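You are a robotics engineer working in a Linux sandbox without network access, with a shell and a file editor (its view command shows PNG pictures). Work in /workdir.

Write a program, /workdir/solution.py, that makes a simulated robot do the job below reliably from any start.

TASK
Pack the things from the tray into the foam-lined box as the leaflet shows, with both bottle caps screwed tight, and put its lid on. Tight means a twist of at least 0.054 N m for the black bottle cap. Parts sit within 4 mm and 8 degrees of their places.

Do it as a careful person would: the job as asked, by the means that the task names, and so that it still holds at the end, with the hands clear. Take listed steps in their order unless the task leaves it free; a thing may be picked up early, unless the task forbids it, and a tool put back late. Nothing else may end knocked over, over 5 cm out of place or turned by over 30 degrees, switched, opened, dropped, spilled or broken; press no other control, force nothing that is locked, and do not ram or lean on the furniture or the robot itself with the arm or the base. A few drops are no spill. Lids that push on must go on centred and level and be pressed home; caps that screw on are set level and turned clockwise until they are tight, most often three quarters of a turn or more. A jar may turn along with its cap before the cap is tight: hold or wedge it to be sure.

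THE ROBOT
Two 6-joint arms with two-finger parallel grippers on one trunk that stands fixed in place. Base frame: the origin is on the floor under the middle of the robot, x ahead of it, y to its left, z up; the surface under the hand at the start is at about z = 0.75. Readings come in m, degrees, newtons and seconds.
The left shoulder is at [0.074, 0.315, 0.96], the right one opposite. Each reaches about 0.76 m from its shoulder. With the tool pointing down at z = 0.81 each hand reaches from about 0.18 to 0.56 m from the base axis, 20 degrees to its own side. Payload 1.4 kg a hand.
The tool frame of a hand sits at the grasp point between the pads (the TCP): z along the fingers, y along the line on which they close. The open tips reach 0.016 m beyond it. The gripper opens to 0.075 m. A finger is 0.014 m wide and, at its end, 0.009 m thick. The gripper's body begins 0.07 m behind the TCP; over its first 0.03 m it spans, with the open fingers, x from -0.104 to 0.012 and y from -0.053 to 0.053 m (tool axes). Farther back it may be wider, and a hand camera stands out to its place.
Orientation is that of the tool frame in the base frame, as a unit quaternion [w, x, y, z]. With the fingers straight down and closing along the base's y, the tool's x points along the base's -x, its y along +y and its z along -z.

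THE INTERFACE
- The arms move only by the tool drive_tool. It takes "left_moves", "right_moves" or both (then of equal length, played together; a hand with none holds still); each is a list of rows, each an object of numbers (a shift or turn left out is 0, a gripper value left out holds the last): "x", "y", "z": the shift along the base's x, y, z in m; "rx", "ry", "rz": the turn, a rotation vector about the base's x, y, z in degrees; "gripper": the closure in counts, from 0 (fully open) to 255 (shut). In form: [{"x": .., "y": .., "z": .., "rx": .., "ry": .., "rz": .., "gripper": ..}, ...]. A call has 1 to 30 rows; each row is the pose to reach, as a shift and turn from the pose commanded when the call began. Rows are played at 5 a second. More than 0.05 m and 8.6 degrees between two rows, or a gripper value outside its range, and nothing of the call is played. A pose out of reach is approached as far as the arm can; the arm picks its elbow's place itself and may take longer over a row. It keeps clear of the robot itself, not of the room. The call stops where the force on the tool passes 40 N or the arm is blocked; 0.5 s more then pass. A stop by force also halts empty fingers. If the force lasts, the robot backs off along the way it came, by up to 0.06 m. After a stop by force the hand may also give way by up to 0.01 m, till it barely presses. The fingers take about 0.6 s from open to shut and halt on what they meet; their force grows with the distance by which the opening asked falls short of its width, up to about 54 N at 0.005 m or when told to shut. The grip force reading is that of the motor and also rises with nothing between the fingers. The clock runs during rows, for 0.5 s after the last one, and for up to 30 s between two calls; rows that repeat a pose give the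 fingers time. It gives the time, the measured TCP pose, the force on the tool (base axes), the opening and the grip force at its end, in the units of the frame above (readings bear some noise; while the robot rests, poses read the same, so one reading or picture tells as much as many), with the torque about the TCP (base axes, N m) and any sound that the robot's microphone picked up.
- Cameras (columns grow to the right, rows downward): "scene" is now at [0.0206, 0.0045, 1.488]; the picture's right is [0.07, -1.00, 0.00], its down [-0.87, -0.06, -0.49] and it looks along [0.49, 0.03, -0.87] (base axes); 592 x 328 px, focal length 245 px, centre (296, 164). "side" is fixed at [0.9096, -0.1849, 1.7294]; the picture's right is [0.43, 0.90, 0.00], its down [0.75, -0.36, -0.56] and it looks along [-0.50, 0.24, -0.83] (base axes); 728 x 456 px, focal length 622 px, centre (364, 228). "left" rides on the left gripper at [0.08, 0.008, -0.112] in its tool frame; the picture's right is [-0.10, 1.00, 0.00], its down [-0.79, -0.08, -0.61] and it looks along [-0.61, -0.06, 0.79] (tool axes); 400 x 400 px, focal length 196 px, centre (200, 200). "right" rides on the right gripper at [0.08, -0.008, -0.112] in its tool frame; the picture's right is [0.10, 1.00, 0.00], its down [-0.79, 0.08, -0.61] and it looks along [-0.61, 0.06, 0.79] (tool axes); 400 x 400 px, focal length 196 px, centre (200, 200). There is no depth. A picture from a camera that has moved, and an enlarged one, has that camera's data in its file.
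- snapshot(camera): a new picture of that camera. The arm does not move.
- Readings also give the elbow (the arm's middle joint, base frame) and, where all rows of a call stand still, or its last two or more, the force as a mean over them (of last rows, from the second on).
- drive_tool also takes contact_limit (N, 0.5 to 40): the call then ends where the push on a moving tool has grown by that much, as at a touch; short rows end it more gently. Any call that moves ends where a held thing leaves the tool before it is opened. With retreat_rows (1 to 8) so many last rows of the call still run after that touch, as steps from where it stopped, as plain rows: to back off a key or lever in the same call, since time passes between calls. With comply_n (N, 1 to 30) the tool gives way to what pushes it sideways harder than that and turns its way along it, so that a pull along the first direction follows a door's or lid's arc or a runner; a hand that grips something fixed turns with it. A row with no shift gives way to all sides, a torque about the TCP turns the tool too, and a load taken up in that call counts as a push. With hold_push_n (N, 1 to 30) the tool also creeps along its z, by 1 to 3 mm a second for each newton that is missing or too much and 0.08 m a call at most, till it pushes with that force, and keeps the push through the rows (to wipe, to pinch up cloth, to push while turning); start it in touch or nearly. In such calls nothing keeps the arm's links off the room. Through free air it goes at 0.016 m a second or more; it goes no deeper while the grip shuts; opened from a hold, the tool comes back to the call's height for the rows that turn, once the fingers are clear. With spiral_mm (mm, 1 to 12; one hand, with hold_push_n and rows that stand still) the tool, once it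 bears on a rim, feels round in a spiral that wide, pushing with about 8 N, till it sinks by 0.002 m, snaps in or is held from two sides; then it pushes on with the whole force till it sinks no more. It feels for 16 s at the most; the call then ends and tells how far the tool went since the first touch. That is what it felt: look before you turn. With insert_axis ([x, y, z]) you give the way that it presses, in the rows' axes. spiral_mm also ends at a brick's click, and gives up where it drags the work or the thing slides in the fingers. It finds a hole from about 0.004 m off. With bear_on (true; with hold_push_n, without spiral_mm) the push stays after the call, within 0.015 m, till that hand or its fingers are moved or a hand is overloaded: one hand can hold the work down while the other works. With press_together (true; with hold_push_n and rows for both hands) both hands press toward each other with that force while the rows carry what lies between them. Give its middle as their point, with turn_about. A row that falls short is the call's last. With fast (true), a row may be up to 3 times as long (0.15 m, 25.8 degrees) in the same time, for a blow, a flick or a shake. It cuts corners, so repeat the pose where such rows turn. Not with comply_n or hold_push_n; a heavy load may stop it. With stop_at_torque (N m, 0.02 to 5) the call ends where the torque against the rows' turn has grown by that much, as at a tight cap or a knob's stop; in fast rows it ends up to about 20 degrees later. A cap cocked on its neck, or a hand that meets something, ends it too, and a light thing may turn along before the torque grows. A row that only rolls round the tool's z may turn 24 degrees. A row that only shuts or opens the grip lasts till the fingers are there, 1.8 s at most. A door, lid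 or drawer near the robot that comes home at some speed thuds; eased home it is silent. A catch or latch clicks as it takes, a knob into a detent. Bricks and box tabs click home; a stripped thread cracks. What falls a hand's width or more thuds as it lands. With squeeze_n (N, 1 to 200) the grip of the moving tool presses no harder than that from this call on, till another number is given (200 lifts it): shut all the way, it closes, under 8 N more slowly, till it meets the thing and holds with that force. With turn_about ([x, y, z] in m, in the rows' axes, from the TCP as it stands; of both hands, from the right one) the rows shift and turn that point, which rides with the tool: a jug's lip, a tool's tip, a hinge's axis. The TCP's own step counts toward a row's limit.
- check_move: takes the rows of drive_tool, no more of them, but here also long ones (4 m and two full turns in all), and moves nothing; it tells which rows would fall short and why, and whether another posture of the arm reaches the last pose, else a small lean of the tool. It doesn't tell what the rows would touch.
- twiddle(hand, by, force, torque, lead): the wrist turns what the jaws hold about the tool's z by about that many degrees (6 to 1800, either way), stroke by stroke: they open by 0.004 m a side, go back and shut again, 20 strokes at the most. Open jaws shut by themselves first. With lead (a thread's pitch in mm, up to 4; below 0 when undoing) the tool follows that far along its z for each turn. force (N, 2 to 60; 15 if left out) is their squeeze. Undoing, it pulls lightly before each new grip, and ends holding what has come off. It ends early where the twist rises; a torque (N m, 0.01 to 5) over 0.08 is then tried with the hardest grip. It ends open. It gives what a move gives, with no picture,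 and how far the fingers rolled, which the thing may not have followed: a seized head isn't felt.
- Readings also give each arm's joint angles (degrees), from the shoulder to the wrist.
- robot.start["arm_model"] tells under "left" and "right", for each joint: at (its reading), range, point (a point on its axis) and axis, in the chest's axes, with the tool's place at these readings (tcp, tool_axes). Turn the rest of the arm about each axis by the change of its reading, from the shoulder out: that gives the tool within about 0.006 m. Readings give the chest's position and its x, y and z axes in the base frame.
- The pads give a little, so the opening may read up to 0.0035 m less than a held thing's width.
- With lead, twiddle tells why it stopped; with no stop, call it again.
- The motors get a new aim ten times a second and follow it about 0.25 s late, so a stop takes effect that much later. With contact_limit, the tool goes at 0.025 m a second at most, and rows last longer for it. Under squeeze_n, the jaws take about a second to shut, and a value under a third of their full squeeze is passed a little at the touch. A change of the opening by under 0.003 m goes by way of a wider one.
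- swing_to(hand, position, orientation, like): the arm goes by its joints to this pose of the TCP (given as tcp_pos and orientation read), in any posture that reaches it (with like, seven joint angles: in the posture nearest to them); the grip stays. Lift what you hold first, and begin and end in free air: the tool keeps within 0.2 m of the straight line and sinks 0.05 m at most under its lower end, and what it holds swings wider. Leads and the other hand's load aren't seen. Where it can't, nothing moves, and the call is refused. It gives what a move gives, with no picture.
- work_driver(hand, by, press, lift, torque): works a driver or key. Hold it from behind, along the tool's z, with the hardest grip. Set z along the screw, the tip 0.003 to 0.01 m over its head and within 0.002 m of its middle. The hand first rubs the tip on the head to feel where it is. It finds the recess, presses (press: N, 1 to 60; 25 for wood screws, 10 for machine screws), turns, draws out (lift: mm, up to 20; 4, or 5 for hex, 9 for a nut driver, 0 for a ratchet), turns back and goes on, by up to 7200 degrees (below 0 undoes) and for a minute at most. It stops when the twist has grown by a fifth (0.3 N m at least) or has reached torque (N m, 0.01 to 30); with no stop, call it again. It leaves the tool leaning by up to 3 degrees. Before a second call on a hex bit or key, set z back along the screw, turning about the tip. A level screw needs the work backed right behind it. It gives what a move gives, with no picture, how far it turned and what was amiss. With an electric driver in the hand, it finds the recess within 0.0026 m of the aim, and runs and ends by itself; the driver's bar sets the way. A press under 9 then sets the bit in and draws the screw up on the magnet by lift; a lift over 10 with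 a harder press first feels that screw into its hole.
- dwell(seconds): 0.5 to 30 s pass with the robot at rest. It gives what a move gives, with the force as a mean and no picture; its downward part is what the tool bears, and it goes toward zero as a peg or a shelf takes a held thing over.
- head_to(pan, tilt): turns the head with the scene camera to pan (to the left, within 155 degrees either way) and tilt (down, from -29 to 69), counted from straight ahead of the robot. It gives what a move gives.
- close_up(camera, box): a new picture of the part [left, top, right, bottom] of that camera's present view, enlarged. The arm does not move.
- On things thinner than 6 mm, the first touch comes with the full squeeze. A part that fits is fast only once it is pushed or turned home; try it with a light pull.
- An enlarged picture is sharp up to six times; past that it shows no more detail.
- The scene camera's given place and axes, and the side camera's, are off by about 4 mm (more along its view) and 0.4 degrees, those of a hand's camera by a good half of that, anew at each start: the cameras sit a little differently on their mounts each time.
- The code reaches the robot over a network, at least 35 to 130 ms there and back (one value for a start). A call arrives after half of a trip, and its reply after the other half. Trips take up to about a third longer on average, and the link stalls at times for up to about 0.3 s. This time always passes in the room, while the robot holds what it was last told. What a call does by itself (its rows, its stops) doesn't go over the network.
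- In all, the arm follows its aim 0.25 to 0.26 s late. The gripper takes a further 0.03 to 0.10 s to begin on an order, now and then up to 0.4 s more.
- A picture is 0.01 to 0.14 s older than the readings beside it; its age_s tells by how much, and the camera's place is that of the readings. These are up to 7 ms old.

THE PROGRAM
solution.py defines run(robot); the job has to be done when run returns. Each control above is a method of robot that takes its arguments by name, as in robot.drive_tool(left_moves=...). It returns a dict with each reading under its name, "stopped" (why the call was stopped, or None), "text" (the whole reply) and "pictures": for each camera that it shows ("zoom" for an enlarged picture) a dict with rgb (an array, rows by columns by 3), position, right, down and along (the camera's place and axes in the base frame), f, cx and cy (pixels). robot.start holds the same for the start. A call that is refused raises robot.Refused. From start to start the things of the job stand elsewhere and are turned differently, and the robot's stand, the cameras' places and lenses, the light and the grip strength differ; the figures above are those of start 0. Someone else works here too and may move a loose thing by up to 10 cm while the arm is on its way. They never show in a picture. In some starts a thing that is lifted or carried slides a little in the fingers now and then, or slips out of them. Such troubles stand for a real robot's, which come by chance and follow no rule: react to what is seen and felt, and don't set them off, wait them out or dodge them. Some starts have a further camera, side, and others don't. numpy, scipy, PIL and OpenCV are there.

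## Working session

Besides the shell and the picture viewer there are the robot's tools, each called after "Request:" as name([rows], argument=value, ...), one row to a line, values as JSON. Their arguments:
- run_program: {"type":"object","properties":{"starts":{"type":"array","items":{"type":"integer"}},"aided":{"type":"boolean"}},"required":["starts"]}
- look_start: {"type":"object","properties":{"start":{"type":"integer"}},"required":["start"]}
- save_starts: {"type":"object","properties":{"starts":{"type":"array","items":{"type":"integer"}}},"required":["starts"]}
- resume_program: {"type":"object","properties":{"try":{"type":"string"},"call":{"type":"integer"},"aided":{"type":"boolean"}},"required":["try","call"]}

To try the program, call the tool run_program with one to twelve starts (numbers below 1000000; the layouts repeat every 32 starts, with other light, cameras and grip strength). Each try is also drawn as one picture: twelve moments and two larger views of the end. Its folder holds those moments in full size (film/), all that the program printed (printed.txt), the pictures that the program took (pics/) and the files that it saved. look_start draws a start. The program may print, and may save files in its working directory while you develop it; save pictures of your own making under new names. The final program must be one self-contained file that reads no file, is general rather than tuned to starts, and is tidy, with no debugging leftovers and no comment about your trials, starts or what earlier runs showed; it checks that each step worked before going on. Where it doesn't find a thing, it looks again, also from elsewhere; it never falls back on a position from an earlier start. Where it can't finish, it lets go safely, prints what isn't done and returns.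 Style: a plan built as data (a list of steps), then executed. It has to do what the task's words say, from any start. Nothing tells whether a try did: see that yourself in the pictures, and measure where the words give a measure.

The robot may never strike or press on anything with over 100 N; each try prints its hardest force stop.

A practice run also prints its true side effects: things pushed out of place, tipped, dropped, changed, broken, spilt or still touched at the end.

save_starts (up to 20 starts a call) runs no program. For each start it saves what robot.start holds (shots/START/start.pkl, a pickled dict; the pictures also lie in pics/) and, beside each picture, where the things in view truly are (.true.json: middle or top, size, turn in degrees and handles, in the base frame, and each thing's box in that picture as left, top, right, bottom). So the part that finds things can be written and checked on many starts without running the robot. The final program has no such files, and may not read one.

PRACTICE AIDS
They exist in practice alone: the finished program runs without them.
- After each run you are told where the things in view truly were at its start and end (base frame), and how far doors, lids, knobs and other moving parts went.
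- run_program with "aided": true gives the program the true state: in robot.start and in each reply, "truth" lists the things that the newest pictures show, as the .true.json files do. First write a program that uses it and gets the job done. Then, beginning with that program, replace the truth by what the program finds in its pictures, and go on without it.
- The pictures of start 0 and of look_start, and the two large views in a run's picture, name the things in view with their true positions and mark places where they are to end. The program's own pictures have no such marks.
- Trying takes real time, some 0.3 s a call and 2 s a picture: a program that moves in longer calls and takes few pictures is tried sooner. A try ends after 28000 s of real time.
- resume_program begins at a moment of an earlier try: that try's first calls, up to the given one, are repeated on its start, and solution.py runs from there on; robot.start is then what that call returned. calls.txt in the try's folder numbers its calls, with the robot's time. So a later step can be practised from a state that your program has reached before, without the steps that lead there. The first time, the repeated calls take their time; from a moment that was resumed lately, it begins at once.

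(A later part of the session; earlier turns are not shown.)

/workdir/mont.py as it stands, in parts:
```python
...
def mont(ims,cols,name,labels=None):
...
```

View /workdir/v/a.png

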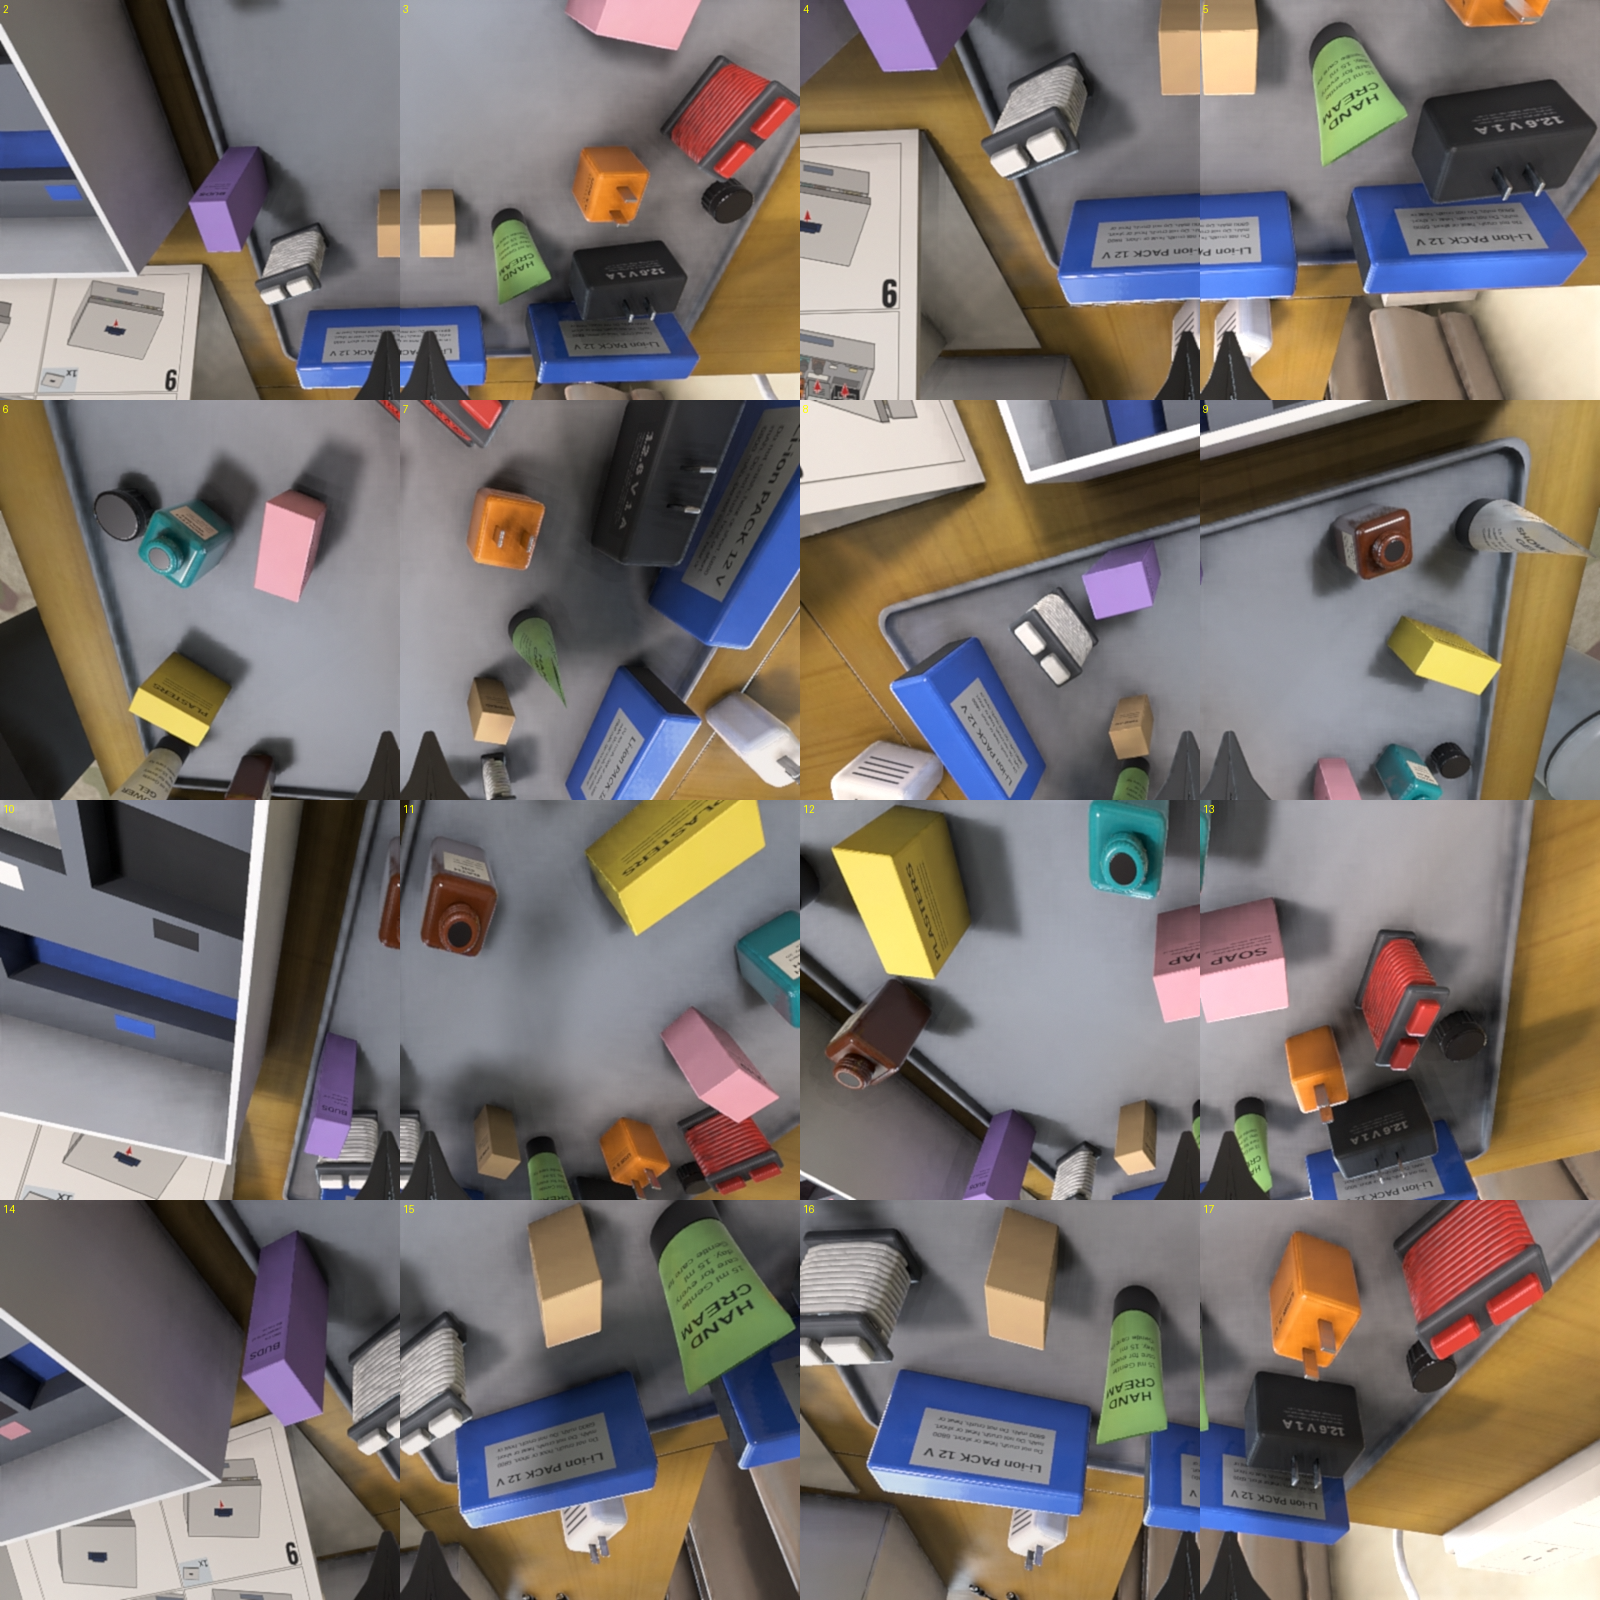

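```bash
cd /workdir && ls && cat lib.py && cat vis0.py && cat t3.py && cat solution.py && cat mont.py truth.py
```

```text
__pycache__
k0.py
lib.py
mont.py
pics
pnp.pkl
runs
shots
solution.py
start0
t1.py
t2.py
t3.py
t4.py
truth.py
v
vis0.py
import numpy as np, pickle
from scipy.spatial.transform import Rotation as Ro
np.set_printoptions(precision=4,suppress=True,linewidth=200)
D=np.pi/180
def rv(v): return Ro.from_rotvec(v).as_matrix()
def logR(R): return Ro.from_matrix(R).as_rotvec()
def Rx(a): c,s=np.cos(a),np.sin(a); return np.array([[1,0,0],[0,c,-s],[0,s,c]])
def Ry(a): c,s=np.cos(a),np.sin(a); return np.array([[c,0,s],[0,1,0],[-s,0,c]])
def Rz(a): c,s=np.cos(a),np.sin(a); return np.array([[c,-s,0],[s,c,0],[0,0,1]])
DOWN=np.diag([-1.,1,-1])
BASE={'left':np.array([.06,.3,.96]),'right':np.array([.06,-.3,.96])}
LO=np.array([-148,-88,-88,-178,-88,-118])*D; HI=np.array([148,118,85,-2,88,118])*D
def canon(h,q):
    s=1 if h=='left' else -1
    return np.array([-s*q[0],q[1],q[3]-90,q[4]-90,s*(q[5]-90),s*q[6]])*D
def fkall(h,a):
    R1=Rz(a[0]);p1=BASE[h];p2=p1+R1@[.02,0,0];R2=R1@Ry(a[1]);p3=p2+R2@[0,0,.264];R3=R2@Ry(a[2])
    p4=p3+R3@[.245,0,.06];R4=R3@Ry(a[3]);p5=p4+R4@[0,0,-.074];R5=R4@Rx(a[4]);R6=R5@Rz(a[5])
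    p=p5+R6@[-.044,0,-.1663]
    return p,R6@DOWN,np.array([p1,p2,p3,p4,p5,p5]),np.array([R1[:,2],R2[:,1],R3[:,1],R4[:,1],R5[:,0],R6[:,2]])
def fk(h,a): return fkall(h,a)[:2]
L2=np.hypot(.245,.06);F0=np.arctan2(.245,.06)
def ik(h,p,R):
    W=p-R@[.044,0,.1663]-BASE[h]
    a1=np.arctan2(W[1],W[0]);M=Rz(-a1)@R@DOWN
    a5=-np.arcsin(np.clip(M[1,2],-1,1));b=np.arctan2(M[0,2],M[2,2]);a6=np.arctan2(M[1,0],M[1,1])
    r=np.hypot(W[0],W[1])-.02+.074*np.sin(b);z=W[2]+.074*np.cos(b)
    d=np.hypot(r,z);c=(d*d-.264**2-L2**2)/(2*.264*L2)
    if c>1: return None
    e=np.arccos(max(c,-1));a2=np.arctan2(r,z)-np.arctan2(L2*np.sin(e),.264+L2*np.cos(e));a3=e-F0
    a=np.array([a1,a2,a3,b-a2-a3,a5,a6])
    return a
def ok(a,m=0): return a is not None and (a>LO+m*D).all() and (a<HI-m*D).all()
def quatR(q): return Ro.from_quat(list(q[1:])+[q[0]]).as_matrix()
def tool(yaw=0,tilt=0): return Rz(yaw*D)@Ry(-tilt*D)@DOWN
def camR(p): return np.c_[p['right'],p['down'],p['along']]
class Arm:
    def __init__(s,robot,h):
        s.r=robot;s.h=h;s.upd(robot.start);s.cp=s.p.copy();s.cR=s.R.copy()
    def upd(s,r):
        h=s.h;s.last=r;s.p=np.array(r[h+'_tcp_pos']);s.R=quatR(r[h+'_orientation']);s.a=canon(h,r[h+'_joint angles']);s.f=np.array(r[h+'_ft_force']);s.open=r[h+'_opening']
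    def play(s,poses,grip=None,**k):
        for i in range(0,len(poses),30):
            rows=[]
            for p,R in poses[i:i+30]:
                d=p-s.cp;v=logR(R@s.cR.T)/D
                row=dict(zip(['x','y','z','rx','ry','rz'],map(float,[*d,*v])))
                if grip is not None: row['gripper']=grip
                rows.append(row)
            r=s.r.drive_tool(**{s.h+'_moves':rows},**k);s.cp,s.cR=p,R;s.upd(r)
            if r['stopped'] or 'out of reach' in r['text']: print('STOP',r['stopped'],[l for l in r['text'].split('\n') if 'reach' in l]); s.cp,s.cR=s.p.copy(),s.R.copy();break
        return r
    def line(s,p,R=None,step=.03,ang=7,hold=0,**k):
        p=np.array(p,float);R=s.cR if R is None else R
        v=logR(R@s.cR.T);n=int(max(1,np.ceil(np.linalg.norm(p-s.cp)/step),np.ceil(np.linalg.norm(v)/D/ang)))
        return s.play([(s.cp+(p-s.cp)*i/n,rv(v*i/n)@s.cR) for i in range(1,n+1)]+[(p,R)]*hold,**k)
    def jmove(s,p,R,**k):
        a0=ik(s.h,s.cp,s.cR);a1=ik(s.h,np.array(p,float),R);assert ok(a1),(p,a1)
        n=1
        while True:
            P=[fk(s.h,a0+(a1-a0)*i/n) for i in range(n+1)]
            if all(np.linalg.norm(u[0]-w[0])<.04 and np.linalg.norm(logR(u[1]@w[1].T))<8*D for u,w in zip(P,P[1:])):break
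            n+=1
        return s.play(P[1:],**k)
import json,cv2
from PIL import Image
def loadpic(f):
    p={k:np.array(v) if isinstance(v,list) else v for k,v in json.load(open(f+'.json')).items()};p['rgb']=np.array(Image.open(f+'.png').convert('RGB'));return p
def proj(p,X):
    Y=(np.asarray(X)-p['position'])@camR(p);return Y[...,:2]/Y[...,2:]*p['f']+[p['cx']-.5,p['cy']-.5]
def rect(p,o,ex,ey,nx,ny,res):
    i,j=np.meshgrid(np.arange(nx)-nx/2+.5,np.arange(ny)-ny/2+.5)
    X=np.array(o)+i[...,None]*res*np.array(ex)+j[...,None]*res*np.array(ey)
    uv=proj(p,X).astype(np.float32);return cv2.remap(p['rgb'],uv[...,0],uv[...,1],cv2.INTER_LINEAR)
from lib import *
PK=dict(batL=(-77,56,105,25),soap=(0,56,36,22),batR=(77,56,105,25),adaptor=(-98,0,62,32),heater=(-33,0,52,29),charger=(15.5,0,29,29),wreel=(58,0,40,20),rreel=(107,0,40,20),
 yellow=(-105,-60,42,20),wtube=(-58,-60,24,0),brown=(-18,-60,26,26),teal=(18,-60,26,26),gtube=(56,-60,24,0),purple=(90,-60,20,28),beige=(119,-60,22,22))
def seg(a,b,step,m=1.2):
    a=np.array(a,float);b=np.array(b,float);L=np.linalg.norm(b-a);n=max(1,int((L-2*m)/step+.5));t=(m+(np.arange(n)+.5)*(L-2*m)/n)/L
    return np.c_[a+t[:,None]*(b-a),np.tile((b-a)/L,(n,1))]
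def rectangle(x,y,w,h,z,step):
    c=[(x-w/2,y-h/2,z),(x+w/2,y-h/2,z),(x+w/2,y+h/2,z),(x-w/2,y+h/2,z)]
    return [seg(c[i],c[(i+1)%4],step) for i in range(4)]
def boxmodel(zf=30,c=5,wall=3,PK=PK,zl=.3):
    S=[];ids=[]
    for k,(x,y,w,h) in PK.items():
        y+=c
        if h: e=rectangle(x,y,w,h,zf,4)
        else:
            a=np.arange(16)*np.pi/8;e=[np.c_[x+w/2*np.cos(a),y+w/2*np.sin(a),0*a+zf,-np.sin(a),np.cos(a),0*a]]
        S+=e;ids+=[(k,'p',i) for i in range(len(e))]
        S+=rectangle(x,y+(h or w)/2+7,18,8,zf+zl,4);ids+=[(k,'l',i) for i in range(4)]
    S+=rectangle(0,0,276,196,90,8)+rectangle(0,0,276-2*wall,196-2*wall,90,8);ids+=[('out','r',i) for i in range(4)]+[('in','r',i) for i in range(4)]
    I=np.concatenate([[j]*len(s) for j,s in enumerate(S)]);S=np.vstack(S)
    return S[:,:3]/1000,S[:,3:],I,ids
def gripmask():
    m=np.zeros((400,400),np.uint8);cv2.fillPoly(m,[np.array([(200,165),(140,235),(135,275),(85,290),(85,400),(315,400),(315,290),(265,275),(260,235)])],1);return m
def visible(X,c):
    t=(.09-X[:,2])/(c[2]-X[:,2]);H=X+t[:,None]*(c-X)
    return (X[:,2]>.089)|((abs(H[:,0])<.133)&(abs(H[:,1])<.093))
class V:
    def __init__(s,p,mask=None):
        s.f=p['f'];s.c0=np.array([p['cx']-.5,p['cy']-.5]);s.im=cv2.GaussianBlur(p['rgb'].astype(np.float32),(0,0),.6)/18;s.mask=mask
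    def pr(s,R,t,X,T):
        Y=X@R.T+t;TT=T@R.T;u=Y[:,:2]/Y[:,2:];d=TT[:,:2]-u*TT[:,2:];d/=np.linalg.norm(d,axis=1)[:,None]
        uv=u*s.f+s.c0;h,w=s.im.shape[:2]
        okk=(Y[:,2]>.02)&(uv>3).all(1)&(uv<[w-4,h-4]).all(1)
        if s.mask is not None: okk[okk]=s.mask[uv[okk,1].astype(int),uv[okk,0].astype(int)]==0
        return Y,uv,np.c_[-d[:,1],d[:,0]],okk
    def peaks(s,uv,n,r):
        o=np.arange(-r-1,r+1.01,.5);t=np.c_[n[:,1],-n[:,0]];P=0
        for k in (-1,0,1):
            m=(uv[:,None]+o[None,:,None]*n[:,None]+k*t[:,None]).astype(np.float32);P=P+cv2.remap(s.im,m[...,0],m[...,1],cv2.INTER_CUBIC)/3
        g=np.linalg.norm(P[:,2:]-P[:,:-2],axis=2);a,b,c=g[:,:-2],g[:,1:-1],g[:,2:]
        pk=(b>a)&(b>=c);off=o[2:-2]+.25*(a-c)/np.minimum(a-2*b+c,-1e-6)
        return off,np.where(pk,b,0)
    def coarse(s,uv,n,r):
        if not hasattr(s,'E'):
            gx=cv2.Sobel(s.im,-1,1,0)/8;gy=cv2.Sobel(s.im,-1,0,1)/8;s.E=[]
            for k in range(8):
                a=k*np.pi/8;g=np.linalg.norm(gx*np.cos(a)+gy*np.sin(a),axis=2);h=np.linalg.norm(-gx*np.sin(a)+gy*np.cos(a),axis=2)
                e=np.maximum(g-h,0);e=e/(e+.4)
                s.E.append(np.pad(cv2.GaussianBlur(e.astype(np.float32),(0,0),1.2),60))
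        k=np.round(np.arctan2(n[:,1],n[:,0])/np.pi*8).astype(int)%8;S=0
        for (x,y),kk in zip(np.round(uv).astype(int)+60,k): S=S+s.E[kk][y-r:y+r+1,x-r:x+r+1]
        j,i=np.unravel_index(np.argmax(S),S.shape);return S[j,i]/len(uv),np.array([i-r,j-r])
def fit(v,R,t,X,T,sig=(3,2,1.5,1,.7,.5,.5),ret=False):
    for sg in sig:
        Y,uv,n,k=v.pr(R,t,X,T);k&=visible(X,-R.T@t);Y,uv,n=Y[k],uv[k],n[k]
        off,g=v.peaks(uv,n,int(2*sg+1.5));sc=g/(g+.5)*np.exp(-off**2/(2*(sg+.5)**2));j=sc.argmax(1);i=np.arange(len(j));d=off[i,j];gg=g[i,j]
        Jp=v.f/Y[:,2:]*np.c_[n,-(n*Y[:,:2]).sum(1)/Y[:,2]];J=np.c_[np.cross(Y,Jp),Jp];x=np.zeros(6)
        for it in range(3):
            w=gg**2/(gg**2+.2)/(1+((d-J@x)/sg)**2)**2;H=J.T@(J*w[:,None]);x=np.linalg.solve(H+np.eye(6),J.T@(w*d))
        dR=rv(x[:3]);R=dR@R;t=dR@t+x[3:]
    r=d-J@x
    if ret: return R,t,np.where(k)[0],r,w,J,Jp
    return R,t,w.sum()/len(w),np.sqrt((w*r*r).sum()/w.sum()),H
def solve(v,R,t,X,T,r=45):
    best=[]
    for roll in (-6,-3,0,3,6):
      for dz in (-.008,0,.008):
        R1=Rz(roll*D)@R;t1=Rz(roll*D)@t+[0,0,dz];Y,uv,n,k=v.pr(R1,t1,X,T);k&=visible(X,-R1.T@t1)
        s,d=v.coarse(uv[k][::2],n[k][::2],r);m=(uv[k].mean(0)-v.c0)/v.f;a=np.r_[m,1];b=np.r_[m+d/v.f,1];ax=np.cross(a,b)/np.linalg.norm(a)/np.linalg.norm(b)
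        best.append((s,rv(ax)@R1,rv(ax)@t1))
    best.sort(key=lambda b:-b[0])
    return max((fit(v,b[1],b[2],X,T,(4,3,3,2,2,1.5,1,.7,.5,.5)) for b in best[:3]),key=lambda r:r[2])
if __name__=='__main__':
    from mont import mont
    X,T,I,ids=boxmodel();out={};ims=[]
    for st in (6,7,1):
        log,box=pickle.load(open(f'runs/006_start{st}/log.pkl','rb'));Rb=Rz(box['yaw']*D);tb=np.r_[box['centre'][:2],.75];res=[]
        if st==1: Rb=Rz(-85*D);tb=np.array([.346,-.105,.75])
        for e in log:
            if e['tag']!='box':continue
            p=e['pic'];v=V(p,gripmask());Rc=camR(p);R,t,q,rms,H=solve(v,Rc.T@Rb,Rc.T@(tb-p['position']),X,T)
            Rt=Rb@R.T;ct=tb-Rt@t;res.append(dict(e=e,R=R,t=t,q=q,H=H))
            if 0:
                print(e['h'],'%.2f %.2f'%(q,rms),np.round((ct-p['position'])*1000,1),np.round(logR(Rt@Rc.T)/D,1))
                im=cv2.resize(p['rgb'],None,fx=2,fy=2);Y,uv,n,k=v.pr(R,t,X,T);k&=visible(X,-R.T@t)
                for u in uv[k]: im[int(u[1]*2+1),int(u[0]*2+1)]=(255,255,0)
                ims.append(im[:560])
        out[st]=(res,Rb,tb);print(st,np.round([r['q'] for r in res],2))
    pickle.dump(out,open('pnp.pkl','wb'))
from vis0 import *
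import sys
from scipy.optimize import least_squares
out=pickle.load(open(sys.argv[1] if len(sys.argv)>1 else 'pnp.pkl','rb'))
def grav(h,a):
    p,R,P,A=fkall(h,a)
    pts=[(P[1]+P[2])/2,(P[2]+P[3])/2,(P[3]+P[4])/2,P[4]+R@[0,0,.02],p+R@[-.04,0,-.09]];m=[1.3,1.0,.4,.35,.6]
    return np.array([sum(np.cross(x-P[j],[0,0,-9.81*mm])@A[j] for i,(x,mm) in enumerate(zip(pts,m)) if i+1>=j) for j in range(6)])
for st in out:
  res,Rb,tb=out[st]
  for h in ('right','left'):
    if st==1 and h=='right': continue
    rs=[r for r in res if r['e']['h']==h];qm=np.percentile([r['q'] for r in rs],80);rs=[r for r in rs if r['q']>.75*qm]
    data=[];pa=None
    for r in rs:
        rd=r['e']['rd'];p=np.array(rd[h+'_tcp_pos']);R=quatR(rd[h+'_orientation']);a=canon(h,rd[h+'_joint angles']);pic=r['e']['pic']
        a2=ik(h,p,R);a=a if a2 is None else a2
        if np.abs(ik(h,r['e']['cp'],r['e']['cR'])-a)[3]>3*D: pa=a;continue
        data.append((a,R.T@(pic['position']-p),R.T@camR(pic),grav(h,a),r,np.sign(a-pa) if pa is not None else 0*a));pa=a
    def f(x,mode):
        o=[];Rb2=rv(x[27:30]*D)@Rb;tb2=tb+x[12:15]/1e3
        for a,c,Rc,g,r,sg in data:
            p,R=fk(h,a+x[:6]*D+(x[15:21]*g*D if mode>0 else 0)+(x[21:27]*sg*D if mode>1 else 0))
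            C=p+R@(c+x[6:9]/1e3);RC=R@rv(x[9:12]*D)@Rc
            Rt=Rb2@r['R'].T;ct=tb2-Rt@r['t']
            o.append(np.r_[(ct-C)*1e3,logR(Rt@RC.T)/D*4])
        return np.r_[np.ravel(o),x[:6]/5,x[6:9]/10,x[9:12]/.4,x[12:15]/30,x[15:27]/3,x[27:]/.5]
    for mode in (0,1,2):
        s=least_squares(f,np.zeros(30),args=(mode,),loss='soft_l1');e=s.fun[:6*len(data)].reshape(-1,6)/[1,1,1,4,4,4];x=s.x
        print(st,h,len(data),mode,'rms',np.round(e.std(0),2),'off',x[:6].round(1),'cam',x[6:12].round(1),'box',x[12:15].round(1),x[27:].round(1),*(['k',x[15:21].round(2)] if mode else []),*(['b',x[21:27].round(2)] if mode>1 else []))
import sys,time;sys.path.insert(0,'/workdir')
from lib import *
def run(robot):
    R=Arm(robot,'right');L=Arm(robot,'left');log=[];mot=[]
    box=[t for t in robot.start['truth'] if 'box' in t['name']][0];B=np.array(box['centre'])
    def snap(A,tag,cam=None,box=None):
        cam=cam or A.h
        r=robot.snapshot(camera=cam) if box is None else robot.close_up(camera=cam,box=box)
        pic=list(r['pictures'].values())[0]
        log.append(dict(tag=tag,h=A.h,pic=pic,rd={k:v for k,v in A.last.items() if k!='pictures'},cp=A.cp,cR=A.cR))
    A=R
    A.jmove([B[0]-.02,B[1]-.05,.88],tool(90,0))
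    a0=ik(A.h,A.cp,A.cR)
    def go(a,tag,hold=0):
        A.play([fk(A.h,a)]*(1+hold));mot.append((tag,A.last['t'],a,A.a,A.p,A.R,A.f,A.last['right_ft_torque']))
    for v in list(np.arange(1,7))+list(np.arange(5,-7,-1))+list(np.arange(-5,1)): go(a0+v*.25*D*np.array([1,1,-1,1,1,1]),'tri')
    for k in range(3): go(a0,'rest',5)
    for v in (1,0,-1,0,3,0,-3,0): go(a0+v*D*np.array([1,1,-1,1,1,1]),'step')
    for g in (0,64,128,192,255):
        A.line(A.cp,grip=g,hold=1);snap(A,'fing',box=[80,130,320,370])
    R.jmove([.3,-.4,.97],tool(0,0))
    T=[t for t in robot.start['truth'] if 'box' not in t['name']];C=np.median([t['centre'] for t in T],0)
    L.line(L.cp,grip=255)
    for dx,dy,z,yaw,tilt in [(-.09,0,.93,0,5),(0,0,.92,0,10),(.07,0,.9,0,20),(-.03,.04,.9,-80,0),(-.03,-.04,.9,80,0),(-.06,-.07,.88,20,15),(-.06,.07,.88,-20,15),(.02,-.06,.89,-20,30),(.02,.07,.89,20,30)]:
        p=np.array([C[0]+dx,C[1]+dy,z])
        for k in range(20):
            if ok(ik('left',p,tool(yaw,tilt)),1) and ik('left',p,tool(yaw,tilt))[3]<-15*D:break
            p[0]-=.01
        else: continue
        L.jmove(p,tool(yaw,tilt));snap(L,'tray');snap(L,'tray',box=[20,20,210,210]);snap(L,'tray',box=[190,20,380,210])
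    rng=np.random.default_rng(1);A=L;n=0
    while n<10:
            p=B+rng.uniform([-.15,-.2,0],[.12,.3,0]);p[2]=rng.uniform(.9,.97)
            d=p-BASE[A.h];az=np.arctan2(d[1],d[0])
            Rr=Rz(az)@rv(np.array([rng.normal()*8,-rng.uniform(-10,35),0])*D)@Rz(rng.uniform(-115,115)*D)@DOWN
            a=ik(A.h,p,Rr)
            if not ok(a,2) or (p-Rr@[.044,0,.1663])[0]>B[0]+.08 or a[3]>-18*D: continue
            c=p+Rr@[.08,0,-.112]
            if c[2]<.93 or c[0]>B[0]+.12 or c[0]<.2: continue
            v=Rr.T@(B-c);ang=np.arctan2(-v[0],v[2])/D
            if not(0<ang<35) or abs(np.arctan2(v[1],v[2]))>32*D: continue
            n+=1;A.jmove(p,Rr,grip=255);snap(A,'box')
    pickle.dump((log,mot,robot.start['truth']),open('log.pkl','wb'))
import pickle,numpy as np,sys
from PIL import Image, ImageDraw
def mont(ims,cols,name,labels=None):
    w=max(i.shape[1] for i in ims);h=max(i.shape[0] for i in ims)
    rows=(len(ims)+cols-1)//cols
    M=Image.new('RGB',(w*cols,h*rows))
    d=ImageDraw.Draw(M)
    for k,i in enumerate(ims):
        M.paste(Image.fromarray(i),((k%cols)*w,(k//cols)*h))
        if labels: d.text(((k%cols)*w+3,(k//cols)*h+3),str(labels[k]),fill=(255,255,0))
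    M.save(name)
if __name__=='__main__':
    S=[pickle.load(open(f'shots/{i}/start.pkl','rb')) for i in range(32)]
    for i,s in enumerate(S):
        p=s['pictures']['scene'];q=s['pictures']['side']
        print(i,p['rgb'].shape,p['position'],p['along'],p['f'],'|',q['rgb'].shape,q['position'])
    for a in range(0,32,8):
        mont([s['pictures']['scene']['rgb'] for s in S[a:a+8]],3,f'v/scene{a}.png',range(a,a+8))
        mont([s['pictures']['side']['rgb'] for s in S[a:a+8]],3,f'v/side{a}.png',range(a,a+8))
import json,glob
def truth(i):
    T={}
    for f in glob.glob(f'/workdir/shots/{i}/pics/*.true.json'):
        for t in json.load(open(f))['things']:
            T[(t['name'],tuple(t['centre']))]=t
    return [t for k,t in sorted(T.items())]
```

View /workdir/start0/pics/000_scene.png

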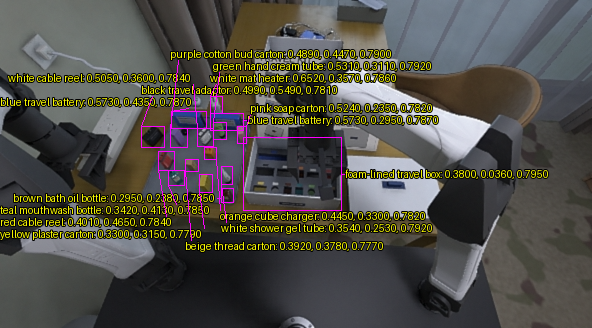

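```bash
cd /workdir && python -c "
from lib import *
from mont import mont
log,mot,T=pickle.load(open('runs/008_start12/log.pkl','rb'))
for t in T: print(t)
tr=[e for e in log if e['tag']=='tray']
mont([e['pic']['rgb'] for e in tr[:12]],4,'v/a.png',range(12))
mont([e['pic']['rgb'] for e in tr[12:]],5,'v/b.png',range(12,27))
"; ls runs runs/008_start12 v
```

```text
{'name': 'foam-lined travel box', 'centre': [0.318, -0.098, 0.795], 'size': [0.276, 0.196, 0.09], 'yaw': -92.0, 'tilt': 0, 'foot_top_z': [0.75, 0.84]}
{'name': 'brown bath oil bottle', 'centre': [0.306, 0.089, 0.785], 'size': [0.024, 0.024, 0.063], 'yaw': -85.0, 'tilt': 0, 'foot_top_z': [0.754, 0.817]}
{'name': 'teal mouthwash bottle', 'centre': [0.287, 0.242, 0.785], 'size': [0.024, 0.024, 0.063], 'yaw': -33.0, 'tilt': 0, 'foot_top_z': [0.754, 0.817]}
{'name': 'blue travel battery', 'centre': [0.523, 0.285, 0.787], 'size': [0.103, 0.023, 0.066], 'yaw': -90.0, 'tilt': 0, 'foot_top_z': [0.754, 0.82]}
{'name': 'blue travel battery', 'centre': [0.523, 0.145, 0.787], 'size': [0.103, 0.023, 0.066], 'yaw': -90.0, 'tilt': 0, 'foot_top_z': [0.754, 0.82]}
{'name': 'pink soap carton', 'centre': [0.336, 0.248, 0.782], 'size': [0.034, 0.02, 0.056], 'yaw': -102.0, 'tilt': 0, 'foot_top_z': [0.754, 0.81]}
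{'name': 'black travel adaptor', 'centre': [0.479, 0.289, 0.785], 'size': [0.06, 0.03, 0.062], 'yaw': -85.0, 'tilt': 0, 'foot_top_z': [0.754, 0.816]}
{'name': 'white mat heater', 'centre': [0.613, 0.166, 0.786], 'size': [0.05, 0.027, 0.072], 'yaw': -32.0, 'tilt': 0, 'foot_top_z': [0.75, 0.822]}
{'name': 'orange cube charger', 'centre': [0.415, 0.263, 0.782], 'size': [0.027, 0.027, 0.056], 'yaw': 178.0, 'tilt': 0, 'foot_top_z': [0.754, 0.81]}
{'name': 'white cable reel', 'centre': [0.453, 0.1, 0.784], 'size': [0.038, 0.018, 0.06], 'yaw': 107.0, 'tilt': 0, 'foot_top_z': [0.754, 0.814]}
{'name': 'red cable reel', 'centre': [0.383, 0.307, 0.784], 'size': [0.038, 0.018, 0.06], 'yaw': -27.0, 'tilt': 0, 'foot_top_z': [0.754, 0.814]}
{'name': 'white shower gel tube', 'centre': [0.245, 0.099, 0.792], 'size': [0.03, 0.022, 0.076], 'yaw': -38.0, 'tilt': 0, 'foot_top_z': [0.754, 0.83]}
{'name': 'green hand cream tube', 'centre': [0.446, 0.212, 0.792], 'size': [0.03, 0.022, 0.076], 'yaw': -57.0, 'tilt': 0, 'foot_top_z': [0.754, 0.83]}
{'name': 'yellow plaster carton', 'centre': [0.27, 0.156, 0.779], 'size': [0.04, 0.018, 0.05], 'yaw': 149.0, 'tilt': 0, 'foot_top_z': [0.754, 0.804]}
{'name': 'purple cotton bud carton', 'centre': [0.404, 0.079, 0.79], 'size': [0.018, 0.026, 0.072], 'yaw': -92.0, 'tilt': 0, 'foot_top_z': [0.754, 0.826]}
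{'name': 'beige thread carton', 'centre': [0.431, 0.166, 0.777], 'size': [0.02, 0.02, 0.046], 'yaw': -3.0, 'tilt': 0, 'foot_top_z': [0.754, 0.8]}
runs:
002_start1
004_start7
005_start7
006_start1
006_start6
006_start7
007_start12
007_start21
008_start12

runs/008_start12:
calls.txt
film
film.png
log.pkl
pics
printed.txt
solution.py

v:
a.png
b.png
c.png
scene0.png
scene16.png
scene24.png
scene8.png
side0.png
side16.png
side24.png
side8.png
```

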